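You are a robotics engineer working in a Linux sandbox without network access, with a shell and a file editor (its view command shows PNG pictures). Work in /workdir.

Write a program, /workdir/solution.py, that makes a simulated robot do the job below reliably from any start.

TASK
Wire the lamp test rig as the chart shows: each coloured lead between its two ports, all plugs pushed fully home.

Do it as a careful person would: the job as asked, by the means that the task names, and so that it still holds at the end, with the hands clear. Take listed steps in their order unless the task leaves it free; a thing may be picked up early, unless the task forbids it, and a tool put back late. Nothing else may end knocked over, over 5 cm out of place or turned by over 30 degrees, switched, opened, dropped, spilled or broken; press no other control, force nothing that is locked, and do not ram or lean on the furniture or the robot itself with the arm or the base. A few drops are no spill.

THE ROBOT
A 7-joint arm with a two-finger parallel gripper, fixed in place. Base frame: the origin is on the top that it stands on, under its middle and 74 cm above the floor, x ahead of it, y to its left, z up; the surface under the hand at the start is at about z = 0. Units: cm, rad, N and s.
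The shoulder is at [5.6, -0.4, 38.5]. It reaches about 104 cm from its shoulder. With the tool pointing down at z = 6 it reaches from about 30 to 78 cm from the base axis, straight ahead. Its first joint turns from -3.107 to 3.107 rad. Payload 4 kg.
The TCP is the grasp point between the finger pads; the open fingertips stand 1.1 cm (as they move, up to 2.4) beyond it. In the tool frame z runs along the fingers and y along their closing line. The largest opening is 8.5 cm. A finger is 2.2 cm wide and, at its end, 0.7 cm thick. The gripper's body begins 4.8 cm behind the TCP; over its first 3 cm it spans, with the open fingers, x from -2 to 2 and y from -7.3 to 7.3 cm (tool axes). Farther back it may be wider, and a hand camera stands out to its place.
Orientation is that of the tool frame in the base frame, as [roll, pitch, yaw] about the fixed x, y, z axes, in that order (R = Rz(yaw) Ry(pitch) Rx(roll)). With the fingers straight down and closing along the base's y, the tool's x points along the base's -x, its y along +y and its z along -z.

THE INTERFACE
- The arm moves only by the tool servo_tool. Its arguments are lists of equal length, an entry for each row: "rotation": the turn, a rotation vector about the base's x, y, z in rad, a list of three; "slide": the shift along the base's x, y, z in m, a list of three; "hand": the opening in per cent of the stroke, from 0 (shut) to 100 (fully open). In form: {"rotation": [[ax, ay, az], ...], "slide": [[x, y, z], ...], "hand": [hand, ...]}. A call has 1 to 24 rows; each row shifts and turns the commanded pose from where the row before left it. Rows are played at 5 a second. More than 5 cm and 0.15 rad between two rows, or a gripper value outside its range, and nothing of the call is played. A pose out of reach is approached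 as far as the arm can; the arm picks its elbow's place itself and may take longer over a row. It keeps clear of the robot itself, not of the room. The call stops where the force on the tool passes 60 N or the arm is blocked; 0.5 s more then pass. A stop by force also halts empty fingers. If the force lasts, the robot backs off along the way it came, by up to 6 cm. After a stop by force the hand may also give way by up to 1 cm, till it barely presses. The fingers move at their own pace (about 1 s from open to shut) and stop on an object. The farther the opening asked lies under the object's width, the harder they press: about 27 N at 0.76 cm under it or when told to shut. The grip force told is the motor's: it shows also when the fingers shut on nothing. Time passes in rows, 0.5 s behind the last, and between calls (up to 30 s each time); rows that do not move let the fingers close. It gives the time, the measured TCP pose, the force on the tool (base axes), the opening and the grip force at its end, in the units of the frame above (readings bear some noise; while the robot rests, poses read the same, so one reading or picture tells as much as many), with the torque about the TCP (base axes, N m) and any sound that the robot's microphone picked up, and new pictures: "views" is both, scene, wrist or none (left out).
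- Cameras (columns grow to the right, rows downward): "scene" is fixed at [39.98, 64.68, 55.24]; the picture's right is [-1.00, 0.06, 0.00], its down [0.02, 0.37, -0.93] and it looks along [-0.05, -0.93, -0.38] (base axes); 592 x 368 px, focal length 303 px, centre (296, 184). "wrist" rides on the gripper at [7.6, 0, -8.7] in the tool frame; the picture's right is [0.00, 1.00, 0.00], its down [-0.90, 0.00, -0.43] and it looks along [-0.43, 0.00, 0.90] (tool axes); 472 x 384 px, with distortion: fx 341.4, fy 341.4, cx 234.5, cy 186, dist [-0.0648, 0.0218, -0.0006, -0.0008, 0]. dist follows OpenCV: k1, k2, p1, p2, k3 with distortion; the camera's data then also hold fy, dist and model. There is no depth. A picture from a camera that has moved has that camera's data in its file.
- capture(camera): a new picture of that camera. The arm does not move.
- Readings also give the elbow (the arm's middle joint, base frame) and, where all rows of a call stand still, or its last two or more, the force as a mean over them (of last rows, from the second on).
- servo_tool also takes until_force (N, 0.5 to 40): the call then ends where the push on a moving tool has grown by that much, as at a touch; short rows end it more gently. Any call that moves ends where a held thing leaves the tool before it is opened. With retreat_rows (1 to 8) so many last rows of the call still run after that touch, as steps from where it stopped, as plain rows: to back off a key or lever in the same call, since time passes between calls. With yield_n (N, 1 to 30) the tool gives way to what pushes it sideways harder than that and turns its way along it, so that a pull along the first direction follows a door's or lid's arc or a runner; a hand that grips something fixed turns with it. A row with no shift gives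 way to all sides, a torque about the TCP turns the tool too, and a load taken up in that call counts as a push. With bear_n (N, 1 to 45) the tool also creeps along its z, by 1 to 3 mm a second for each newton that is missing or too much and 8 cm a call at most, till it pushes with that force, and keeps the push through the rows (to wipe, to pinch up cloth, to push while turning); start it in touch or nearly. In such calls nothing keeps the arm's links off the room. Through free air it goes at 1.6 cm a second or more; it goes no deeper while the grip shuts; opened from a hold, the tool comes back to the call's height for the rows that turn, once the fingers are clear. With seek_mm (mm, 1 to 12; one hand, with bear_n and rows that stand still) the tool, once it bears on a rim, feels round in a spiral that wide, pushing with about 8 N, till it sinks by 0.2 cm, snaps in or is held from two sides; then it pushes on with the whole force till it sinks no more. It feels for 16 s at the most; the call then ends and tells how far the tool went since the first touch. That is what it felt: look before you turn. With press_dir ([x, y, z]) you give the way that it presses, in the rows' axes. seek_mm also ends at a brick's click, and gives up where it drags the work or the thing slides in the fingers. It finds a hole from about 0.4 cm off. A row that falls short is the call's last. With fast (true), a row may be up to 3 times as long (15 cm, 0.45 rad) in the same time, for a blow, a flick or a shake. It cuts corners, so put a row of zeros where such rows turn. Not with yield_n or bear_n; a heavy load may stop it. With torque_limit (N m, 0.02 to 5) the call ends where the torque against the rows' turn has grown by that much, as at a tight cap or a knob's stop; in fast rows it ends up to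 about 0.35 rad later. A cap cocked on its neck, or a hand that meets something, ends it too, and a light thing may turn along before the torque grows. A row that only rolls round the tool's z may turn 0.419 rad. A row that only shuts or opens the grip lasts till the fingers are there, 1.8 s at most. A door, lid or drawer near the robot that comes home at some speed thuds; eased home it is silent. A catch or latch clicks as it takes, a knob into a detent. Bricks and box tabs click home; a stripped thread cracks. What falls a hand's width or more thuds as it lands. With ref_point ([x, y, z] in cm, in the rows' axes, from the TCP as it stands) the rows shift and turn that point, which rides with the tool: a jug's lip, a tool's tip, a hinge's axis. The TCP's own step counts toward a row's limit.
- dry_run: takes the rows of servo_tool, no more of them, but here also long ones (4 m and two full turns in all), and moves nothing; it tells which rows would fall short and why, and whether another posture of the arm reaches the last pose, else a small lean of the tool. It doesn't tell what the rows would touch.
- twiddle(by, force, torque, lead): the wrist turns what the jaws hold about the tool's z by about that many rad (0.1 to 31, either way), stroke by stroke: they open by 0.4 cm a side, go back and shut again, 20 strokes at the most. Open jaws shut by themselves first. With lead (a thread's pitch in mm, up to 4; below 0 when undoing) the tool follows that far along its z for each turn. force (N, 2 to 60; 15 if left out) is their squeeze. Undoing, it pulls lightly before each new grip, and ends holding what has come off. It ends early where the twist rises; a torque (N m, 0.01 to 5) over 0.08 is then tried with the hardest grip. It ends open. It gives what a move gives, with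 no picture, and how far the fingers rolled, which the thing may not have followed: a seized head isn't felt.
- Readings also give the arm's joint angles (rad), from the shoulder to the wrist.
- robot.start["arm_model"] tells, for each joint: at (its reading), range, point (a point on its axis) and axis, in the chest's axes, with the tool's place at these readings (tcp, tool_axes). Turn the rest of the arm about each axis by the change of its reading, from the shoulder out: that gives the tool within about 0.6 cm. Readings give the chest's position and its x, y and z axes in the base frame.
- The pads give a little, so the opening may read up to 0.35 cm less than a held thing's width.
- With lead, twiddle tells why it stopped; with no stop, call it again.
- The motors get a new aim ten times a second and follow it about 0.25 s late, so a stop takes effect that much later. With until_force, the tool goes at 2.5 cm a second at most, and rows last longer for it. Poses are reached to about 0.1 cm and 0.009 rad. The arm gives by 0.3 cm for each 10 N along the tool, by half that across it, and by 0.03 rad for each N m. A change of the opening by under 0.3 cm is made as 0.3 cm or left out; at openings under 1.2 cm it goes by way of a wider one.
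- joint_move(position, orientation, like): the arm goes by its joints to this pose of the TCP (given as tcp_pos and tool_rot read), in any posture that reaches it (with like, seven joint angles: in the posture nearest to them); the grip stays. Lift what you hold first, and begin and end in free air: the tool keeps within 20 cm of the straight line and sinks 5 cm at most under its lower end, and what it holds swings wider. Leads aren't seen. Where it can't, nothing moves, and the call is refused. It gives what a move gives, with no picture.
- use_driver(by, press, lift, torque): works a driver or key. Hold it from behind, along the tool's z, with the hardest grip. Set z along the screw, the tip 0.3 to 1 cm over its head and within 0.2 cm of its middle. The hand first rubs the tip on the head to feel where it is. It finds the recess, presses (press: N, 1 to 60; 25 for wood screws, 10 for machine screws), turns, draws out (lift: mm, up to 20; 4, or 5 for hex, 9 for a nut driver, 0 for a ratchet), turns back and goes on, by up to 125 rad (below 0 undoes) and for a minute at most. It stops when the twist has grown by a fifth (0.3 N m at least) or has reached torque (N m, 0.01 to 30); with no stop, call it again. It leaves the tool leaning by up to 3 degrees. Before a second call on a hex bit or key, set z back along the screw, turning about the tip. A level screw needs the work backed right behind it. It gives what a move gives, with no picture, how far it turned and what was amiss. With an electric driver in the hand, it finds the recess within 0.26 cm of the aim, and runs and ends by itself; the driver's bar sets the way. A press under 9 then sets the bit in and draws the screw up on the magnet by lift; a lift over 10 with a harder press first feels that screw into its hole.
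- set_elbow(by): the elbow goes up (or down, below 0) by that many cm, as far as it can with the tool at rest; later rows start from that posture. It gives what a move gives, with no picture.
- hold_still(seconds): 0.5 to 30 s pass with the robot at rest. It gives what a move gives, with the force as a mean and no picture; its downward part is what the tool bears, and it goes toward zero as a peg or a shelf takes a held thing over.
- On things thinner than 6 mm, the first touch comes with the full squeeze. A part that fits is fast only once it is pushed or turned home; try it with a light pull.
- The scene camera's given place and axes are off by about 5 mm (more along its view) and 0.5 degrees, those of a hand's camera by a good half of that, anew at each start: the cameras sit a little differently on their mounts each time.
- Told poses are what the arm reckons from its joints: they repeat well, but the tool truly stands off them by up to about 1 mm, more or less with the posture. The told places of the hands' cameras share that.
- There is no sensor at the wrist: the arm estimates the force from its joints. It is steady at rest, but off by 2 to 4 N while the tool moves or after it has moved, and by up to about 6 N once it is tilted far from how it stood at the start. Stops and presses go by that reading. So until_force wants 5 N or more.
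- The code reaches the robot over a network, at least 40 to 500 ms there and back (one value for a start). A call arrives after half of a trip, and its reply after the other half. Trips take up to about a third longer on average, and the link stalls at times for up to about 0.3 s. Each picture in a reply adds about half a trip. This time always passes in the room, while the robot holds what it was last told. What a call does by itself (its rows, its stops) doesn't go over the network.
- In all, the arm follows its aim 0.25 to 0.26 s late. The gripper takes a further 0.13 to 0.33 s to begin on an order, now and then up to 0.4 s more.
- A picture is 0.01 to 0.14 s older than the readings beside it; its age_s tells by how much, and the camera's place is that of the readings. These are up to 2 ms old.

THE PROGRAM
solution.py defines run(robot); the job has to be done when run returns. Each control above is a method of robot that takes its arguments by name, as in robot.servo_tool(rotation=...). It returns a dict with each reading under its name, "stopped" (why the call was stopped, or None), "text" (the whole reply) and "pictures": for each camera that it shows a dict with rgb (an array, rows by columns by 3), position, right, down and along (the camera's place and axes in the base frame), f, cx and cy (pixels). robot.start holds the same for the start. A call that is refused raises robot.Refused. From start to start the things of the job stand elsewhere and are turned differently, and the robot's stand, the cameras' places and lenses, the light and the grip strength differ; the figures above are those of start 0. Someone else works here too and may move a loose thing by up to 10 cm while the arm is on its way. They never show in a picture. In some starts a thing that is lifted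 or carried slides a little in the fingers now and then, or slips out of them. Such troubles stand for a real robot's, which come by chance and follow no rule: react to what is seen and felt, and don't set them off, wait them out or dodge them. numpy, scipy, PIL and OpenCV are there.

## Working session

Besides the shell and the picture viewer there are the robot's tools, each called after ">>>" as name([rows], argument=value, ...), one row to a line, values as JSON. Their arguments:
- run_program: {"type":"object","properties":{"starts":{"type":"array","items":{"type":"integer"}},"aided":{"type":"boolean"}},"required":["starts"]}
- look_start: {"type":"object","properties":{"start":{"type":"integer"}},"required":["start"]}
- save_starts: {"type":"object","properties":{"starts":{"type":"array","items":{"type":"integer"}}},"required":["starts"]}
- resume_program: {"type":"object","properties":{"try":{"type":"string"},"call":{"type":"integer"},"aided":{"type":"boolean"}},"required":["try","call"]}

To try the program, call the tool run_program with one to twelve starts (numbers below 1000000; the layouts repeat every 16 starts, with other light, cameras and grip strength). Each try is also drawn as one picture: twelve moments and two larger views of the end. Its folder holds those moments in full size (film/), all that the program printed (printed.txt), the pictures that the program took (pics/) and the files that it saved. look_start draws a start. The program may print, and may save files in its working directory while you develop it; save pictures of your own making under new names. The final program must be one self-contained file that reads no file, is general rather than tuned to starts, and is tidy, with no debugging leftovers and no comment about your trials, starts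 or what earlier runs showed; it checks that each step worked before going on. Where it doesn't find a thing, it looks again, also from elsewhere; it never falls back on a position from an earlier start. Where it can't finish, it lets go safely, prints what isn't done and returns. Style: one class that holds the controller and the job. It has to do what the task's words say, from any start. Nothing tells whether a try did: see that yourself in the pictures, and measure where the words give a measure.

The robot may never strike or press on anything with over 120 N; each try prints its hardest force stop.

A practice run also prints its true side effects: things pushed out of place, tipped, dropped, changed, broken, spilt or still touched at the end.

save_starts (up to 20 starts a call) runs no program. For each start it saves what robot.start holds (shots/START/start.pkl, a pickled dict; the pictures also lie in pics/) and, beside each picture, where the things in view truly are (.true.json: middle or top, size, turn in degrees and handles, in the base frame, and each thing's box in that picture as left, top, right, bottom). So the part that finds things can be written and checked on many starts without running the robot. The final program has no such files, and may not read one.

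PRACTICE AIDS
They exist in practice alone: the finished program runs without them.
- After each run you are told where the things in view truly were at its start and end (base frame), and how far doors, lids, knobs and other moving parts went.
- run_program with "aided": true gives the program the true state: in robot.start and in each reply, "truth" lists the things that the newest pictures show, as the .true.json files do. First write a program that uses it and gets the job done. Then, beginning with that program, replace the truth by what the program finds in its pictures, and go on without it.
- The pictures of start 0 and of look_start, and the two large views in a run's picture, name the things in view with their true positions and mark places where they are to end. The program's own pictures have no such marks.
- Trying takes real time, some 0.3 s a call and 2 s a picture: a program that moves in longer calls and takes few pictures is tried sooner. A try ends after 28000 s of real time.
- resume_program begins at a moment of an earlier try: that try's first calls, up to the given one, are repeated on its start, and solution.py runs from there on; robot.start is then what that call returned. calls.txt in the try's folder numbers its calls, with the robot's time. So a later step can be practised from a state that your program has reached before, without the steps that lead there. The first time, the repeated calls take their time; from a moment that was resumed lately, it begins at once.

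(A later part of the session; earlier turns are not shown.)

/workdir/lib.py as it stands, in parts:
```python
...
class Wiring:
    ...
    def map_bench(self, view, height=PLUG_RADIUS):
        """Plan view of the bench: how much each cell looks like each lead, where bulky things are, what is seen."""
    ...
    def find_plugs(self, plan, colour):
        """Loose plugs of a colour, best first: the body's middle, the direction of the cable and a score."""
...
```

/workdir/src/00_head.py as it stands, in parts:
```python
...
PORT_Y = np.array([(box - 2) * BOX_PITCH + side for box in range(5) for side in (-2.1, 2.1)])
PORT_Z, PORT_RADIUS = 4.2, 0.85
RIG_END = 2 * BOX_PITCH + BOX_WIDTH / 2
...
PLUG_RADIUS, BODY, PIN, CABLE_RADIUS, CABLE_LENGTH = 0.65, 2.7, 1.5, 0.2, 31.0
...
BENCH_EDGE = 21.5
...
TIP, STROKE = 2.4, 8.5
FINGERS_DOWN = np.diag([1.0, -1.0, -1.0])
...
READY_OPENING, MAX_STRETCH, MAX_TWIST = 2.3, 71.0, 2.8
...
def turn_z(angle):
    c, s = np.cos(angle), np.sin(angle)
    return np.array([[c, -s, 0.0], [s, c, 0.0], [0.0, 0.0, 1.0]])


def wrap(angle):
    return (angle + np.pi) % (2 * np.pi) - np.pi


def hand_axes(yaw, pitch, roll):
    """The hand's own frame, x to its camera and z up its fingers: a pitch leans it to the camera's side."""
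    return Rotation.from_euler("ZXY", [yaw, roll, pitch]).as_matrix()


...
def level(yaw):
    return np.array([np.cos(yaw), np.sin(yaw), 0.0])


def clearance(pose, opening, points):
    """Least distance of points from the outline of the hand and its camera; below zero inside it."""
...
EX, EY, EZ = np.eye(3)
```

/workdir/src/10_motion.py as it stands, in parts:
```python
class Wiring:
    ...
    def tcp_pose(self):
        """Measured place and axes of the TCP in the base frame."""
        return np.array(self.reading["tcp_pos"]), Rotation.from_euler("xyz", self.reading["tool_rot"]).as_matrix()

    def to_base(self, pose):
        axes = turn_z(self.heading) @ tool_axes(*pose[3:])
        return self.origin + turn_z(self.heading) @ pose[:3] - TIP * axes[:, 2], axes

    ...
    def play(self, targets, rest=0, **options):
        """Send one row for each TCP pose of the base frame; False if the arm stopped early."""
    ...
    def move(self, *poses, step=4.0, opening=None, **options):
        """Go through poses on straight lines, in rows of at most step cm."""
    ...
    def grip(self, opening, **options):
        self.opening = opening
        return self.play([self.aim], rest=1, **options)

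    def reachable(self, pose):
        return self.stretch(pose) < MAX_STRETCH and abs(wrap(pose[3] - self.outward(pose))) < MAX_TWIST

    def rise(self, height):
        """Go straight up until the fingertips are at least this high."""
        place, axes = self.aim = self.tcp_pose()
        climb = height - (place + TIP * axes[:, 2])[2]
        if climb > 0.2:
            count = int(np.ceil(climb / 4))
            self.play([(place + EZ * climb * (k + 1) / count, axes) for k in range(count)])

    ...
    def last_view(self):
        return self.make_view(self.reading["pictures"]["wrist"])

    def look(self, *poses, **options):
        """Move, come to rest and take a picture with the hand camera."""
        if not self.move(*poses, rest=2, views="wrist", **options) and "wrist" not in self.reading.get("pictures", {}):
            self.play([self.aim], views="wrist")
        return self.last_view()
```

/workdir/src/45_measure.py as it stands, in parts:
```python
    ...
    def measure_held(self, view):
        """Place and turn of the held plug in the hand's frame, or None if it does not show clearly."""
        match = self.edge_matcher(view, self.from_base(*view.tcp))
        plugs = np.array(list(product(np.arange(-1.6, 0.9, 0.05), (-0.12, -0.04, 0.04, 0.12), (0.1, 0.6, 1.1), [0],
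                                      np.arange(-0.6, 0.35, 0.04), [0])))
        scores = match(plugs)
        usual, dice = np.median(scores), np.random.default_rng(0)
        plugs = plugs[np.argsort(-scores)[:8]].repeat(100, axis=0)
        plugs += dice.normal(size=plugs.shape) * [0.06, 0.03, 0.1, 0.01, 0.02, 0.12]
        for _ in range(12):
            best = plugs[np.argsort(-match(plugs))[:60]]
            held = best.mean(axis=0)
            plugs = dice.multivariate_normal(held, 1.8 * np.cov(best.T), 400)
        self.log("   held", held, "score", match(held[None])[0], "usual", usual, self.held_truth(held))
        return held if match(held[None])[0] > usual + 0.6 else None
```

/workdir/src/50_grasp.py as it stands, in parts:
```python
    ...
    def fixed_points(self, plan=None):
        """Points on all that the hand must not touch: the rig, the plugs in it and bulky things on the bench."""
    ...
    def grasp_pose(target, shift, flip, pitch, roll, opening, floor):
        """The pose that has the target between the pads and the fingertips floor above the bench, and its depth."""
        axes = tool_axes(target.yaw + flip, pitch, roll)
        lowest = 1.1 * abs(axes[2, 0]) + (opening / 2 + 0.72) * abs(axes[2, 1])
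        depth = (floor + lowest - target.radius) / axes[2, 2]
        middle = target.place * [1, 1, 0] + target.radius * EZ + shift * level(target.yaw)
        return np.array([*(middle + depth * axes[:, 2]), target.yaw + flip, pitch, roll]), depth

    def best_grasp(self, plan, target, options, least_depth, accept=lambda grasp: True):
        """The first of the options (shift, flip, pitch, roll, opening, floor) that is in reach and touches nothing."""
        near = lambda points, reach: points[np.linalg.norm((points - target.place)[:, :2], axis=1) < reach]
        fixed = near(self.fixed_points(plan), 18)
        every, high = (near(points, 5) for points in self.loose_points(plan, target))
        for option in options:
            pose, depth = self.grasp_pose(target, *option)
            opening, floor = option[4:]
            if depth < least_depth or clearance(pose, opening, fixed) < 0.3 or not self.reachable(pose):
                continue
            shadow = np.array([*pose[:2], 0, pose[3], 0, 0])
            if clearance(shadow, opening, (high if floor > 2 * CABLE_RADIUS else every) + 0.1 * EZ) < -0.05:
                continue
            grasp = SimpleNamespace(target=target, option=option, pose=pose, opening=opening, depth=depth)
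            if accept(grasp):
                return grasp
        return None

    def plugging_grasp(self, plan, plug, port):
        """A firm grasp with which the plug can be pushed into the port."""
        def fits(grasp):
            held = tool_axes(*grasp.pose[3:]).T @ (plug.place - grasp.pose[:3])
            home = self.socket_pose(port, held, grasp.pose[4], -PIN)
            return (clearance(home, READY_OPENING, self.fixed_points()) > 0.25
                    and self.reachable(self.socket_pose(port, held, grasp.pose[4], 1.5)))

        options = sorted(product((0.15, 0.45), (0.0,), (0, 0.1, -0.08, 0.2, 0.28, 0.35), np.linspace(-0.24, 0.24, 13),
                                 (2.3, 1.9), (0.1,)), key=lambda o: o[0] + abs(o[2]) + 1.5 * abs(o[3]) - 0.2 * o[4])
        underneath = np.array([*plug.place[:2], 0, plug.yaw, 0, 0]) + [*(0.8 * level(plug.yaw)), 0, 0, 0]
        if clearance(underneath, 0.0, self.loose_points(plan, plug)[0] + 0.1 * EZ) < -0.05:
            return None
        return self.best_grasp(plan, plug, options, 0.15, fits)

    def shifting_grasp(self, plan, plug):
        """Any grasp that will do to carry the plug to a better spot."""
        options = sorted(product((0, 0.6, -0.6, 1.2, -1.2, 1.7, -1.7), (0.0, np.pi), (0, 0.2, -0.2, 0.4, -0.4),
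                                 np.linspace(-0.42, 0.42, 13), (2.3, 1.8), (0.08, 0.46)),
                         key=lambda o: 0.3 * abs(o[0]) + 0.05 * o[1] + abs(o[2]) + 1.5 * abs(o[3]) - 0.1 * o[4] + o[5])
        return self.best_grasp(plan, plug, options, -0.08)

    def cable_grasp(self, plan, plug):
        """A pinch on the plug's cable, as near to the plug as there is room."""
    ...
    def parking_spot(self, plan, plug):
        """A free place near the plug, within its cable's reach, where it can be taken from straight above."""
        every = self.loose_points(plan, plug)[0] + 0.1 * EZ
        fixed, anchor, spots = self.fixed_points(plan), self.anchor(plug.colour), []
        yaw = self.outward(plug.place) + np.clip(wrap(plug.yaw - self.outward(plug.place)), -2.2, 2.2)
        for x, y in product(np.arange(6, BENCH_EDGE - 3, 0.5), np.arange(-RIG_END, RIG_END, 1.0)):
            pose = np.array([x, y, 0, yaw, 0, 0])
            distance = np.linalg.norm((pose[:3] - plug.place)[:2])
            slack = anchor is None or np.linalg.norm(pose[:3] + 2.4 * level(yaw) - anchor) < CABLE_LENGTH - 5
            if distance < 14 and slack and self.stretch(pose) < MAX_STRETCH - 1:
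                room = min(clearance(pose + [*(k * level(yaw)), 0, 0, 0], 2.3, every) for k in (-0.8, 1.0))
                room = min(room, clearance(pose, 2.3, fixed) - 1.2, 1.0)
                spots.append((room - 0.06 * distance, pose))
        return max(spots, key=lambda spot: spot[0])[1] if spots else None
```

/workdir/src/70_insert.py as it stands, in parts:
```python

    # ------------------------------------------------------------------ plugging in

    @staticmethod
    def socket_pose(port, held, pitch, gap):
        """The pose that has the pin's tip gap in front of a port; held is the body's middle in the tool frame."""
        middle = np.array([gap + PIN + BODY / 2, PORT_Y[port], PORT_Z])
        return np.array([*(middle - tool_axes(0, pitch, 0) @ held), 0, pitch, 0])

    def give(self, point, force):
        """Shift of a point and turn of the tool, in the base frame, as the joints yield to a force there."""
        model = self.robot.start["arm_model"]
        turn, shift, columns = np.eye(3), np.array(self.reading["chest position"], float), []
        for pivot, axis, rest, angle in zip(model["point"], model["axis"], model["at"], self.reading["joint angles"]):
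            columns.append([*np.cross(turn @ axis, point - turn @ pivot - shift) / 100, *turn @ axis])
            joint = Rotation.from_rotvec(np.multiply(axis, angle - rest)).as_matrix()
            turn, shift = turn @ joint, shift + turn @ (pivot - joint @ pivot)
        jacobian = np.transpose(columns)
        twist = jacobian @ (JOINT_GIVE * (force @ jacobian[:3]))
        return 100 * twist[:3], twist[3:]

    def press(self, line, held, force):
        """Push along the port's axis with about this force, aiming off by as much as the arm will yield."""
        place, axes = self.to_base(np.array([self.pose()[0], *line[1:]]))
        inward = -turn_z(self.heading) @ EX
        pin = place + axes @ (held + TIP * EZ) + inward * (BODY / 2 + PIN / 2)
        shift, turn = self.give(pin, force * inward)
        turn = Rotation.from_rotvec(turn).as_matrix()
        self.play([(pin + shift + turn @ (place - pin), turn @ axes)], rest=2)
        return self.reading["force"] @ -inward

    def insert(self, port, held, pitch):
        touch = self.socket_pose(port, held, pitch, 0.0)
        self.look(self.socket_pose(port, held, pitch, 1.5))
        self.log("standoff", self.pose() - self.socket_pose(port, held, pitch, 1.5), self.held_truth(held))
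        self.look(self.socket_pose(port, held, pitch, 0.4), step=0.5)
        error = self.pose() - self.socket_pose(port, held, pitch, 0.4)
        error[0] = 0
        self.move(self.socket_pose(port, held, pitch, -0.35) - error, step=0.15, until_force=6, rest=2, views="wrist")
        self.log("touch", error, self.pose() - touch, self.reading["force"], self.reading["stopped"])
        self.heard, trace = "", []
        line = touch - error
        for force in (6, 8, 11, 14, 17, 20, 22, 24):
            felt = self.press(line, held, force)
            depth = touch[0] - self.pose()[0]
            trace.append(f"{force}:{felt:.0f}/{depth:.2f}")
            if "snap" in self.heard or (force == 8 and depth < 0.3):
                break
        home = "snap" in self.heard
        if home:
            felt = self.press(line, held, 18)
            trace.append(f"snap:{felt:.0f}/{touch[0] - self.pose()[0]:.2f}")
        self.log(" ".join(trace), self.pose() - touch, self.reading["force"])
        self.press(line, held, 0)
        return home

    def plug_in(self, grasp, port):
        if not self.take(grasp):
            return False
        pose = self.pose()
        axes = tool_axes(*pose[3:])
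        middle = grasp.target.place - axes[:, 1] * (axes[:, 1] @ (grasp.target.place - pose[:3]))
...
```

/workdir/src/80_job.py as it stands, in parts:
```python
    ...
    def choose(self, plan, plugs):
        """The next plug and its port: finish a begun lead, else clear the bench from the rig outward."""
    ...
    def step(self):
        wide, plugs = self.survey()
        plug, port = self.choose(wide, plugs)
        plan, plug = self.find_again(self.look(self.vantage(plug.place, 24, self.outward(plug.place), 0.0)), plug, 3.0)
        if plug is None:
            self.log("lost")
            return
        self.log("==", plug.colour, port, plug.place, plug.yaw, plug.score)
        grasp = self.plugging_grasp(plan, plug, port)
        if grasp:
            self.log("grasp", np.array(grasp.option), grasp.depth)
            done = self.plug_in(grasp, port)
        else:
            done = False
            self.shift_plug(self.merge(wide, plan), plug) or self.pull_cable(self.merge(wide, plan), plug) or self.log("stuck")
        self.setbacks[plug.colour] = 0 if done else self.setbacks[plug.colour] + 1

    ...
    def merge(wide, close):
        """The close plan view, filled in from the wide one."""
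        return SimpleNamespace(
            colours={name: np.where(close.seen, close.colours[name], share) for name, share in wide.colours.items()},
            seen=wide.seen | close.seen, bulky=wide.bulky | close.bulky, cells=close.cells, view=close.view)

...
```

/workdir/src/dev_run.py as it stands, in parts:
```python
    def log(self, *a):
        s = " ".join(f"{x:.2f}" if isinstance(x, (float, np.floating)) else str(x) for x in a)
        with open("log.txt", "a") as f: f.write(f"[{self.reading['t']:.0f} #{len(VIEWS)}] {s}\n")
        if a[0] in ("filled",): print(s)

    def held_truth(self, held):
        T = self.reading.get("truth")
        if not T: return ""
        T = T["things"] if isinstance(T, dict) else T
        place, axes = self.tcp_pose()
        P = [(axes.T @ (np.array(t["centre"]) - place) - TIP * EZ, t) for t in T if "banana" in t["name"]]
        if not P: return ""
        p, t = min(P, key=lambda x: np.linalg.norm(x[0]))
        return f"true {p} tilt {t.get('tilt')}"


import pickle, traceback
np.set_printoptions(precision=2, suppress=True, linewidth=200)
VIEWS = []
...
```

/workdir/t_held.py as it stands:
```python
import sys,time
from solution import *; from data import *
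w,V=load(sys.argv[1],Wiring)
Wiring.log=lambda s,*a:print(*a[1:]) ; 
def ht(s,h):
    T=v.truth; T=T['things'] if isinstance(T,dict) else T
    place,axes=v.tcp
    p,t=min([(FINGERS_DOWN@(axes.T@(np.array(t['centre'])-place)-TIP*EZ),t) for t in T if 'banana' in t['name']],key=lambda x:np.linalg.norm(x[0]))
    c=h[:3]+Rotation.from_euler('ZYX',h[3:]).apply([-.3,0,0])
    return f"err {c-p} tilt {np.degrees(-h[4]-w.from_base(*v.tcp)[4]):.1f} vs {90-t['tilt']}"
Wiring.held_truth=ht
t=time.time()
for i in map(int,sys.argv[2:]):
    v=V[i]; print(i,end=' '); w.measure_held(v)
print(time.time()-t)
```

```bash
cd /workdir && python - <<'E'
p='src/45_measure.py'; s=open(p).read()
s=s.replace('''        usual, dice = np.median(scores), np.random.default_rng(0)
''','''        usual, dice = np.median(scores), np.random.default_rng(0)
        low, high = np.array([[-2.0, -0.3, -0.5, -0.08, -0.8, -0.45], [1.4, 0.3, 2.0, 0.08, 0.5, 0.45]])
''')
s=s.replace("plugs = dice.multivariate_normal(held, 1.8 * np.cov(best.T), 400)","plugs = np.clip(dice.multivariate_normal(held, 1.8 * np.cov(best.T), 400), low, high)")
s=s.replace("> usual + 0.6","> usual + 0.85")
open(p,'w').write(s)

p='src/50_grasp.py'; s=open(p).read()
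a=s.index('    def plugging_grasp'); b=s.index('    def shifting_grasp')
s=s[:a]+'''    def can_plug(self, port, held):
        """Whether a plug that sits like this in the hand can be pushed home in the port."""
        return (-1.05 < held[0] < 0.5 and held[2] > 0.08 and self.reachable(self.socket_pose(port, held, 2.0))
                and clearance(self.socket_pose(port, held, -PIN), READY_OPENING, self.fixed_points()) > 0.12)

    def plugging_grasp(self, plan, plug, port):
        """A firm grasp with which the plug can be pushed into the port."""
        def fits(grasp):
            place = (plug.place + 0.15 * level(plug.yaw) - grasp.pose[:3]) @ hand_axes(*grasp.pose[3:])
            return self.can_plug(port, np.array([*place, 0, -grasp.pose[4], 0]))

        options = sorted(product((0.45, 0.75), (0.0,), (0.04, 0.12, -0.06, 0.2, 0.28, 0.35), np.linspace(-0.24, 0.24, 13),
                                 (2.3, 1.9), (0.1, 0.43)),
                         key=lambda o: o[0] + abs(o[2]) + 1.5 * abs(o[3]) - 0.2 * o[4] + 2 * o[5])
        return self.best_grasp(plan, plug, options, 0.15, fits)

'''+s[b:]
s=s.replace('''            if clearance(shadow, opening, (high if floor > 2 * CABLE_RADIUS else every) + 0.1 * EZ) < -0.05:''','''            if clearance(shadow, opening, (high if floor > 2 * CABLE_RADIUS else every) + 0.1 * EZ) < -0.05:''')
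s=s.replace('''            if distance < 14 and slack''','''            if 2 < distance < 14 and slack''')
s=s.replace("clearance(pose, 2.3, fixed) - 1.2, 1.0)\n                spots.append((room - 0.06 * distance, pose))","clearance(pose, 2.3, fixed) - 1.2, 0.7)\n                spots.append((room - 0.08 * distance, pose))")
open(p,'w').write(s)
E
cat > src/60_handle.py <<'E'

    # ------------------------------------------------------------------ taking and putting down

    @staticmethod
    def backed(pose, distance):
        """The pose drawn back along the fingers."""
        return pose + [*(distance * hand_axes(*pose[3:])[:, 2]), 0, 0, 0]

    def find_again(self, view, plug, reach):
        """The plan view of a new picture, and in it the plug that is within reach of where it was."""
        plan = self.map_bench(view)
        near = [other for other in self.find_plugs(plan, plug.colour)
                if np.linalg.norm(other.place - plug.place) < reach and other.score > 0.62]
        return plan, near[0] if near else None

    def take(self, grasp):
        """Look once more, reach down and close on the target; True if it is held."""
        target, pose = grasp.target, grasp.pose
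        view = self.look(self.backed(pose, 7.5), opening=grasp.opening)
        if target.radius == PLUG_RADIUS:
            _, seen = self.find_again(view, target, 0.8)
            if seen is None or abs(wrap(seen.yaw - target.yaw)) > 0.3:
                self.log("moved")
                return False
            self.log("refine", (seen.place - target.place) @ turn_z(target.yaw), wrap(seen.yaw - target.yaw), seen.score)
        if self.move(self.backed(pose, 1.5), step=1.0, until_force=8, rest=1):
            self.move(pose, step=0.25, until_force=6, rest=1)
        short = self.pose()[2] - pose[2]
        if short < 0.2 + max(grasp.depth - 0.2, 0):
            self.grip(0.0, views="wrist")
            self.log("grip", self.pose() - pose, self.reading["grip_width"], self.reading["grip_force"])
            if self.holds(target.radius):
                return True
        self.log("take failed", short, self.reading["stopped"])
        self.let_go(grasp.opening)
        return False

    def holds(self, radius):
        width = self.reading["grip_width"]
        return 1.0 < width < 1.5 if radius == PLUG_RADIUS else 0.06 < width < 0.6

    def let_go(self, opening=READY_OPENING):
        self.grip(opening)
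        self.move(self.backed(self.pose(), 5), step=1.5, until_force=15)
        self.rise(11)

    def lift(self, height):
        pose = self.pose()
        return self.move(self.backed(pose, (height - pose[2]) / hand_axes(*pose[3:])[2, 2]), step=1.0, until_force=12)

    def put_down(self, grasp, spot):
        """Lay what is held on the bench, its middle at spot (x, y, z, yaw), and let go."""
        shift, flip, pitch = grasp.option[:3]
        there = SimpleNamespace(place=spot[:3], yaw=spot[3], radius=grasp.target.radius)
        pose, depth = self.grasp_pose(there, shift, flip, pitch, 0.0, 1.4, 0.1)
        pose[2] += max(depth - grasp.depth, 0)
        above = np.array([*pose[:2], max(self.pose()[2], pose[2] + 2), *pose[3:]])
        if self.move(above, step=1.0, until_force=12):
            self.move(pose, step=0.4, until_force=6)
        self.let_go()

    def park(self, plan, grasp):
        """Carry the plug that has just been taken to a better spot."""
        spot = self.parking_spot(plan, grasp.target)
        self.log("park", spot)
        if spot is not None and self.lift(3.0 if grasp.target.place[0] > 6 else 2.0):
            self.put_down(grasp, spot)
        else:
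            self.let_go()

    def pull_cable(self, plan, plug):
        """Draw a plug that cannot be taken into the open by its cable."""
        grasp = self.cable_grasp(plan, plug)
        if grasp is None:
            return False
        piece, anchor = grasp.target, self.anchor(plug.colour)
        goal = piece.place + 6 * level(piece.yaw) + 5 * EX
        goal = np.array([np.clip(goal[0], 12, BENCH_EDGE - 2), np.clip(goal[1], -RIG_END + 2, RIG_END - 2), 0])
        if anchor is not None:
            goal = anchor + (goal - anchor) * min(1, (CABLE_LENGTH - 4 - piece.length) / np.linalg.norm(goal - anchor))
        self.log("pull", piece.place, piece.length, goal)
        if self.take(grasp):
            self.lift(1.5)
            self.put_down(grasp, np.array([*goal, np.arctan2(*(goal - plug.place)[1::-1])]))
        return True
E
python - <<'E'
p='/workdir/src/70_insert.py'; s=open(p).read()
a=s.index('    def give('); b=s.index('    def press(')
give=s[a:b]
open(p,'w').write('''
    # ------------------------------------------------------------------ plugging in

    @staticmethod
    def socket_pose(port, held, gap):
        """The pose that has the held plug level and its pin's tip gap in front of a port."""
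        middle = np.array([gap + PIN + BODY / 2, PORT_Y[port], PORT_Z])
        turn = -held[3], -held[4], 0.0
        return np.array([*(middle - hand_axes(*turn) @ held[:3]), *turn])

'''+give+'''    def press(self, line, held, force):
        """Push along the port's axis with about this force, aiming off by as much as the arm will yield."""
        place, axes = self.to_base(np.array([self.pose()[0], *line[1:]]))
        inward = -turn_z(self.heading) @ EX
        pin = place + axes @ (FINGERS_DOWN @ held[:3] + TIP * EZ) + inward * (BODY / 2 + PIN / 2)
        shift, turn = self.give(pin, force * inward)
        turn = Rotation.from_rotvec(turn).as_matrix()
        self.play([(pin + shift + turn @ (place - pin), turn @ axes)], rest=2)
        return self.reading["force"] @ -inward

    def push_home(self, port, held):
        """Bring the pin into the port and push harder and harder until it snaps home; True if it does."""
        line = self.socket_pose(port, held, 0.0)
        self.move(self.socket_pose(port, held, 0.5), step=0.5, until_force=8, rest=2)
        self.move(self.socket_pose(port, held, -0.3), step=0.15, until_force=6, rest=2)
        self.log("touch", self.pose() - line, self.reading["force"], self.reading["stopped"])
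        self.heard, self.trace = "", []
        for force in (6, 8, 11, 14, 17, 20, 22, 24):
            felt = self.press(line, held, force)
            depth = line[0] - self.pose()[0]
            self.trace.append(f"{force}:{felt:.0f}/{depth:.2f}")
            if "snap" in self.heard or (force >= 11 and depth < 0.4):
                break
        home = "snap" in self.heard
        if home:
            felt = self.press(line, held, 18)
            self.trace.append(f"snap:{felt:.0f}/{line[0] - self.pose()[0]:.2f}")
        self.log(" ".join(self.trace), self.pose() - line, self.reading["force"])
        self.press(line, held, 0)
        self.log("HOME" if home else "MISS", self.pose() - line, self.reading["force"])
        return home

    def plug_in(self, grasp, port, held):
        """Carry the plug that has just been taken to its port and push it home; it is let go in any case."""
        front = self.socket_pose(port, held, 2.0)
        if self.lift(7.3) and self.move([*front[:2], 7.3, *front[3:]], step=1.0, until_force=12):
            for nudge in (0, 0.12, -0.12):
                view = self.look(self.socket_pose(port, held, 1.8), step=0.8, until_force=20 if nudge else 8)
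                held = self.measure_held(view) if self.holds(PLUG_RADIUS) else None
                if held is None or not self.can_plug(port, held):
                    break
                if self.push_home(port, held + [0.75 * nudge, 0, nudge, 0, 0, 0]):
                    self.filled[port] = grasp.target.colour
                    self.grip(READY_OPENING)
                    self.move(self.pose() + [0.8, 0, 0, 0, 0, 0], step=0.4)
                    self.let_go()
                    return True
        self.log("not plugged", self.reading["stopped"], self.reading["grip_width"])
        if self.holds(PLUG_RADIUS):
            if self.pose()[2] < 6:
                self.move(front, step=0.5, until_force=20)
            self.put_down(grasp, np.array([*grasp.target.place, grasp.target.yaw]))
        else:
            self.let_go()
        return False
''')
p='/workdir/src/80_job.py'; s=open(p).read()
a=s.index('        grasp = self.plugging_grasp(plan, plug, port)'); b=s.index('        self.setbacks[plug.colour] = 0')
s=s[:a]+'''        plan, done = self.merge(wide, plan), False
        grasp = self.plugging_grasp(plan, plug, port) or self.shifting_grasp(plan, plug)
        if grasp is None:
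            self.pull_cable(plan, plug) or self.log("stuck")
        else:
            self.log("grasp", np.array(grasp.option), grasp.depth)
            if self.take(grasp):
                held = None if grasp.option[1] else self.measure_held(self.last_view())
                if held is not None and self.can_plug(port, held):
                    done = self.plug_in(grasp, port, held)
                else:
                    self.park(plan, grasp)
'''+s[b:]
s=s.replace("        plug, port = self.choose(wide, plugs)\n","        if not any(plugs.values()):\n            self.log('none seen')\n            return\n        plug, port = self.choose(wide, plugs)\n")
open(p,'w').write(s)
p='/workdir/src/dev_run.py'; s=open(p).read()
a=s.index('        place, axes = self.tcp_pose()'); b=s.index('import pickle')
s=s[:a]+'''        place, axes = self.tcp_pose()
        P = [(FINGERS_DOWN @ (axes.T @ (np.array(t["centre"]) - place) - TIP * EZ), t) for t in T if "banana" in t["name"]]
        if not P: return ""
        p, t = min(P, key=lambda x: np.linalg.norm(x[0]))
        c = held[:3] + Rotation.from_euler('ZYX', held[3:]).apply([-.3, 0, 0])
        return f"err {c - p} tilt {np.degrees(-held[4] - self.pose()[4]):.1f} vs {90 - t['tilt']}"


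'''+s[b:]
open(p,'w').write(s)
E
cd /workdir; ./build.sh src/dev_run.py; python t_held.py 016 25 67 24 32 11
```

```text
25 [ 0.05  0.05  0.61 -0.    0.   -0.  ] score 3.047607488374717 usual 1.3541998817764949 err [ 0.12  0.03 -0.01] tilt -0.1 vs 0
67 [ 0.03  0.11  0.98  0.   -0.19  0.02] score 2.493558493675458 usual 1.1500373330644327 err [0.02 0.05 0.12] tilt 10.8 vs 11
24 [-1.81 -0.1   0.96 -0.02 -0.8   0.16] score 1.832794335667929 usual 0.8156964549980631 err [-1.61 -0.15  7.59] tilt 45.5 vs 0
32 [ 0.31 -0.23 -0.27  0.06 -0.77 -0.34] score 1.8992201136886397 usual 1.0298371667999655 err [ 0.63 -0.24  6.44] tilt 44.4 vs 0
11 [ 1.05  0.27  1.33  0.05 -0.36 -0.28] score 1.8546102683699273 usual 0.9549219198846748 err [-1.32  0.41 13.43] tilt 34.6 vs 0
2.7990851402282715
```

>>> run_program(starts=[0], aided=true)

```text
start 0: the program ran to its end; ended at 692 s after 293 calls; force stops 0; side effects: none; picture: runs/017_start0/film.png
truly, at the start (base frame, cm): red test lead middle [59.0, -14.2, 0.3]; red banana plug middle [59.0, -32.4, 0.7], turned 12.0 degrees; red banana plug middle [59.0, 3.9, 0.7], turned 6.0 degrees; yellow test lead middle [51.0, -17.0, 0.3]; yellow banana plug middle [50.5, 1.1, 0.7], turned -32.0 degrees; green test lead middle [66.1, -13.1, 0.3]; green banana plug middle [66.5, -31.2, 0.7], turned -21.0 degrees; green banana plug middle [65.8, 5.0, 0.7], turned -51.0 degrees; blue test lead middle [55.5, -16.8, 0.3]; blue banana plug middle [55.6, -34.9, 0.7], turned -168.0 degrees; blue banana plug middle [55.4, 1.3, 0.7], turned -170.0 degrees; black test lead middle [64.1, -19.9, 0.3]; black banana plug middle [63.9, -38.0, 0.7], turned -23.0 degrees; black banana plug middle [64.2, -1.7, 0.7], turned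 -52.0 degrees; wiring chart middle [24.9, -17.9, 15.4], turned 95.0 degrees; address label middle [40.5, -52.5, 7.5], turned 90.0 degrees
truly, at the end (base frame, cm): red test lead middle [59.2, -31.6, 2.6]; red banana plug middle [49.5, -35.7, 4.2], turned -96.0 degrees; red banana plug middle [49.5, -26.9, 4.2], turned -116.0 degrees; yellow test lead middle [57.8, -12.8, 2.8]; yellow banana plug middle [49.5, -22.7, 4.2], turned -122.0 degrees; yellow banana plug middle [49.5, -9.3, 4.2], turned 89.0 degrees; green test lead middle [59.2, -3.2, 2.3]; green banana plug middle [49.6, -5.1, 4.2], turned 154.0 degrees; green banana plug middle [49.6, -0.5, 4.2], turned 66.0 degrees; blue test lead middle [57.5, -7.6, 2.7]; blue banana plug middle [49.6, -18.1, 4.2], turned 90.0 degrees; blue banana plug middle [49.6, 3.7, 4.2], turned -21.0 degrees; black test lead middle [58.2, -22.8, 2.8]; black banana plug middle [49.6, -31.5, 4.2], turned -130.0 degrees; black banana plug middle [49.5, -13.9, 4.2], turned 31.0 degrees; wiring chart middle [24.9, -17.9, 15.4], turned 95.0 degrees
filled {3: 'yellow', 6: 'yellow', 9: 'blue', 4: 'blue', 1: 'black', 5: 'black', 0: 'red', 2: 'red', 8: 'green', 7: 'green'}
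```

```bash
cd /workdir && cut -c1-200 runs/017_start0/log.txt
```

```text
[29 #9] chart True cal True [ 0.11 -0.12  0.03 -0.    0.    0.  ]
[37 #11] == yellow 3 [  3.03 -18.88   0.65] 1.61 0.79
[37 #11] grasp [0.   0.   0.   0.28 1.8  0.08] 0.13
[43 #12] refine [-0.07  0.13  0.  ] -0.01 0.85
[50 #12] grip [ 0.05 -0.09  0.03 -0.   -0.   -0.  ] 1.33 26.80
[50 #13]    held [ 0.31  0.11  0.18 -0.   -0.01 -0.29] score 2.78 usual 1.46 err [0.3  0.13 0.02] tilt 0.3 vs 0
[50 #13] park [ 10.5  -21.75   0.     1.55   0.     0.  ]
[72 #15] == yellow 3 [ 10.49 -21.83   0.65] 1.74 0.83
[72 #15] grasp [0.45 0.   0.04 0.   2.3  0.1 ] 0.51
[78 #16] refine [0.03 0.1  0.  ] -0.01 0.84
[85 #16] grip [ 0.01 -0.02  0.09 -0.    0.   -0.  ] 1.27 26.50
[85 #17]    held [-0.27  0.09  0.43 -0.   -0.04 -0.02] score 2.53 usual 1.32 err [ 0.18  0.06 -0.01] tilt -0.3 vs 0
[99 #18]    held [-0.47  0.09  0.46  0.   -0.03 -0.01] score 2.68 usual 1.33 err [-0.02  0.01  0.04] tilt -0.3 vs 0
[104 #18] touch [-0.24  0.01  0.07  0.    0.   -0.  ] [2.7, 1.2, -0.7] None
[112 #18] 6:5/0.34 8:3/0.71 11:8/0.86 14:12/0.92 17:10/1.38 snap:17/1.38 [-1.38  0.01  0.06  0.01  0.   -0.  ] [16.5, -0.6, -4.3]
[113 #18] HOME [-1.37  0.    0.07  0.   -0.   -0.  ] [1.6, 0.7, -1.3]
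[128 #20] == yellow 6 [ 1.64 14.94  0.65] -1.00 0.74
[128 #20] pull [5.19 9.62 0.2 ] 4 [13.63  4.71  0.  ]
[139 #21] grip [ 0.07 -0.03  0.01 -0.   -0.    0.  ] 0.29 26.40
[159 #23] == yellow 6 [8.36 8.32 0.65] -0.58 0.86
[159 #23] grasp [0.45 0.   0.04 0.   2.3  0.43] 0.18
[162 #24] refine [-0.08 -0.06  0.  ] 0.00 0.79
[170 #24] grip [-0.01  0.05  0.05 -0.   -0.   -0.  ] 1.33 26.60
[170 #25]    held [-0.29  0.02  0.26  0.   -0.07 -0.06] score 2.85 usual 1.49 err [0.04 0.04 0.09] tilt 1.7 vs 1
[179 #26]    held [-0.21  0.08  0.33  0.01 -0.07 -0.11] score 2.80 usual 1.46 err [0.07 0.11 0.17] tilt -0.0 vs 0
[184 #26] touch [-0.18 -0.04  0.15 -0.   -0.    0.  ] [2.7, 0.3, 1.5] None
[194 #26] 6:5/0.26 8:4/0.63 11:11/0.76 14:13/0.80 17:15/0.89 20:11/1.29 snap:15/1.30 [-1.3  -0.01  0.11  0.01 -0.    0.  ] [14.9, 0.4, -2.0]
[195 #26] HOME [-1.29 -0.01  0.11  0.01 -0.    0.  ] [0.8, 1.0, 1.2]
[209 #28] == blue 9 [ 6.87 17.12  0.65] -1.58 0.89
[209 #28] grasp [0.45 0.   0.04 0.   2.3  0.1 ] 0.51
[214 #29] refine [-0.08 -0.07  0.  ] 0.00 0.84
[221 #29] grip [-0.05  0.04  0.05 -0.    0.   -0.01] 1.27 27.00
[221 #30]    held [-0.14 -0.1   0.55 -0.   -0.05  0.02] score 2.62 usual 1.31 err [ 0.11 -0.16  0.05] tilt 0.5 vs 0
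[231 #31]    held [-0.2   0.08  0.49 -0.   -0.04  0.  ] score 2.87 usual 1.34 err [0.04 0.06 0.01] tilt -0.4 vs 0
[236 #31] touch [-0.26 -0.    0.07 -0.   -0.01  0.  ] [2.5, 0.7, 0.9] None
[244 #31] 6:5/0.37 8:5/0.74 11:11/0.86 14:13/0.93 17:11/1.37 snap:18/1.37 [-1.37 -0.01  0.05 -0.   -0.01 -0.  ] [17.7, 0.8, -2.4]
[246 #31] HOME [-1.36 -0.01  0.05 -0.   -0.   -0.  ] [2.1, 0.5, 1.6]
[260 #33] == blue 4 [ 8.79 -8.54  0.65] 1.30 0.85
[260 #33] grasp [0.45 0.   0.04 0.   2.3  0.43] 0.18
[265 #34] refine [-0.22  0.1   0.  ] -0.02 0.74
[272 #34] grip [ 0.07  0.01  0.02 -0.    0.   -0.  ] 1.33 26.70
[272 #35]    held [-0.38  0.17  0.18  0.01 -0.04  0.03] score 2.75 usual 1.42 err [ 0.13  0.11 -0.01] tilt -0.2 vs 0
[282 #36]    held [-0.53  0.08  0.2   0.01 -0.04 -0.01] score 2.74 usual 1.38 err [0.04 0.09 0.01] tilt 0.1 vs 0
[287 #36] touch [-0.2  -0.02  0.04 -0.   -0.   -0.  ] [2.3, -0.6, -0.5] None
[296 #36] 6:4/0.34 8:6/0.40 11:6/0.77 14:11/0.89 17:14/0.99 20:13/1.37 snap:16/1.37 [-1.37 -0.02  0.07  0.   -0.    0.01] [15.6, -2.5, -1.5]
[298 #36] HOME [-1.37 -0.02  0.07  0.   -0.    0.01] [0.4, -0.1, -0.1]
[312 #38] == black 1 [ 15.5  -21.68   0.65] 1.60 0.88
[312 #38] grasp [0.45 0.   0.04 0.   2.3  0.1 ] 0.51
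[317 #39] refine [0.   0.08 0.  ] 0.00 0.83
[325 #39] grip [-0.04 -0.03  0.1  -0.    0.01 -0.  ] 1.27 26.60
[325 #40]    held [-0.23  0.11  0.44  0.01 -0.04  0.  ] score 2.44 usual 1.11 err [0.25 0.07 0.  ] tilt -0.2 vs 0
[337 #41]    held [-0.41  0.13  0.48  0.   -0.04  0.03] score 2.80 usual 1.24 err [0.09 0.11 0.08] tilt 0.1 vs 0
[342 #41] touch [-0.01  0.03  0.06  0.   -0.    0.  ] [4.8, 2.0, 1.5] None
[351 #41] 6:4/0.15 8:6/0.23 11:4/0.67 14:11/0.84 17:14/0.90 20:12/1.34 snap:16/1.33 [-1.33  0.05  0.09  0.    0.    0.01] [16.2, 0.0, -0.3]
[353 #41] HOME [-1.33  0.05  0.09  0.    0.01  0.01] [0.2, 2.5, 2.4]
[366 #43] == black 5 [15.62 12.4   0.65] -1.54 0.88
[366 #43] grasp [0.45 0.   0.04 0.   2.3  0.43] 0.18
[371 #44] refine [-0.   -0.04  0.  ] 0.00 0.85
[378 #44] grip [-0.01  0.03  0.05 -0.01  0.    0.  ] 1.27 26.80
[378 #45]    held [-0.15 -0.11  0.18  0.   -0.04 -0.01] score 2.73 usual 1.21 err [ 0.13 -0.09  0.01] tilt -0.0 vs 0
[392 #46]    held [-0.16  0.09  0.16  0.   -0.04 -0.01] score 2.93 usual 1.27 err [0.04 0.07 0.06] tilt -0.2 vs 0
[396 #46] touch [-0.15 -0.02  0.05  0.    0.    0.  ] [2.4, 1.3, 1.7] None
[405 #46] 6:4/0.28 8:2/0.69 11:9/0.83 14:13/0.90 17:11/1.38 snap:17/1.37 [-1.37  0.01  0.06  0.01 -0.   -0.  ] [17.3, -0.1, -0.4]
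[406 #46] HOME [-1.37  0.    0.05 -0.    0.    0.  ] [1.2, 0.8, 2.6]
[420 #48] == red 0 [ 10.54 -16.08   0.65] 1.60 0.83
[420 #48] grasp [0.45 0.   0.04 0.   2.3  0.1 ] 0.51
[425 #49] refine [-0.08  0.08  0.  ] 0.00 0.75
[432 #49] grip [ 0.16 -0.11  0.25 -0.   -0.   -0.  ] 1.27 26.80
[432 #50]    held [-0.1   0.09  0.34 -0.01  0.06 -0.03] score 2.70 usual 1.26 err [ 0.21  0.1  -0.03] tilt -5.5 vs -5
[443 #51]    held [-0.29  0.11  0.35  0.01  0.06 -0.01] score 2.69 usual 1.33 err [-0.04  0.11  0.04] tilt -0.4 vs 0
[448 #51] touch [-0.21 -0.03  0.03 -0.01  0.   -0.  ] [1.3, 0.7, 0.6] None
[458 #51] 6:5/0.31 8:6/0.40 11:4/0.72 14:9/0.88 17:13/0.96 20:10/1.38 snap:15/1.39 [-1.39  0.03  0.03  0.   -0.   -0.01] [14.7, -2.3, -0.1]
[459 #51] HOME [-1.38  0.01  0.03 -0.   -0.   -0.  ] [1.0, -0.2, 0.8]
[473 #53] == red 2 [12.36  9.02  0.65] -1.41 0.65
[473 #53] pull [12.71 -0.29  0.2 ] 7 [17.14 -6.26  0.  ]
[483 #54]    STOP stopped in row 8: the force on the tool changed by as much as was asked; the commanded pos [12.71 -0.34  0.34 -1.67  0.   -0.  ] [-1.2, 1.0, 2.6]
[483 #54] take failed 0.32 stopped in row 8: the force on the tool changed by as much as was asked; the commanded pose now lies on the row's line, as far along as the tool got
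[495 #56] == red 2 [12.6   8.98  0.65] -1.45 0.65
[495 #56] pull [12.73  0.63  0.2 ] 6 [16.85 -5.31  0.  ]
[508 #57] grip [-0.01  0.03  0.01  0.    0.   -0.  ] 0.33 26.70
[527 #59] == red 2 [13.58  2.35  0.65] -1.02 0.86
[527 #59] grasp [0.45 0.   0.04 0.   2.3  0.1 ] 0.51
[530 #60] refine [-0.12 -0.05  0.  ] 0.00 0.83
[537 #60] grip [-0.08 -0.06  0.06 -0.   -0.   -0.  ] 1.27 26.60
[537 #61]    held [-0.31 -0.03  0.52  0.   -0.04  0.03] score 2.83 usual 1.39 err [ 0.04 -0.04  0.03] tilt 0.2 vs 0
[551 #62]    held [-0.32  0.1   0.55 -0.   -0.03  0.01] score 2.80 usual 1.33 err [0.01 0.04 0.1 ] tilt -0.6 vs 0
[556 #62] touch [-0.21  0.03  0.13  0.   -0.   -0.  ] [1.9, 1.4, 1.9] None
[565 #62] 6:4/0.31 8:1/0.66 11:7/0.79 14:10/0.88 17:13/0.95 20:12/1.37 snap:15/1.37 [-1.37  0.02  0.13  0.    0.    0.  ] [15.4, -0.4, -0.1]
[567 #62] HOME [-1.36  0.02  0.13  0.    0.    0.  ] [1.5, 1.0, 1.6]
[580 #64] == green 8 [17.32 20.81  0.65] -1.52 0.88
[580 #64] grasp [0.45 0.   0.04 0.   2.3  0.1 ] 0.51
[584 #65] refine [-0.   -0.08  0.  ] 0.00 0.82
[592 #65] grip [ 0.01 -0.01  0.03  0.    0.    0.01] 1.33 27.10
[592 #66]    held [-0.32 -0.07  0.54 -0.01 -0.03  0.02] score 2.52 usual 1.24 err [ 0.09 -0.02  0.03] tilt -0.4 vs 0
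[605 #67]    held [-0.29  0.08  0.62 -0.   -0.04 -0.01] score 2.76 usual 1.21 err [0.11 0.09 0.11] tilt 0.3 vs 0
[610 #67] touch [-0.19 -0.04  0.11 -0.   -0.01  0.  ] [0.9, 0.0, 1.4] None
[620 #67] 6:3/0.28 8:4/0.37 11:4/0.73 14:10/0.85 17:14/0.95 20:12/1.35 snap:16/1.35 [-1.35  0.01  0.1   0.    0.   -0.  ] [15.7, -2.0, -0.6]
[621 #67] HOME [-1.35  0.    0.1   0.    0.   -0.  ] [0.8, -0.2, 1.9]
[635 #69] == green 7 [ 17.89 -11.67   0.65] 1.71 0.87
[635 #69] grasp [0.45 0.   0.04 0.   2.3  0.1 ] 0.51
[640 #70] refine [-0.01  0.03  0.  ] 0.00 0.83
[647 #70] grip [ 0.02 -0.04  0.09 -0.    0.    0.  ] 1.27 26.90
[647 #71]    held [-0.21  0.09  0.4   0.   -0.03 -0.02] score 2.52 usual 1.21 err [ 0.16  0.05 -0.05] tilt -0.5 vs 0
[666 #72]    held [-0.33  0.11  0.5   0.   -0.05  0.01] score 2.71 usual 1.25 err [0.13 0.05 0.13] tilt 1.2 vs 0
[671 #72] touch [-0.14  0.03  0.07  0.   -0.01  0.  ] [1.7, 4.1, 0.3] None
[680 #72] 6:3/0.25 8:3/0.63 11:8/0.76 14:11/0.81 17:14/0.89 20:12/1.31 snap:16/1.31 [-1.31  0.01  0.08  0.   -0.01  0.  ] [16.0, 0.0, -1.5]
[682 #72] HOME [-1.31  0.01  0.09  0.   -0.01  0.  ] [0.6, 1.4, -0.5]
[692 #73] filled {3: 'yellow', 6: 'yellow', 9: 'blue', 4: 'blue', 1: 'black', 5: 'black', 0: 'red', 2: 'red', 8: 'green', 7: 'green'}
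```

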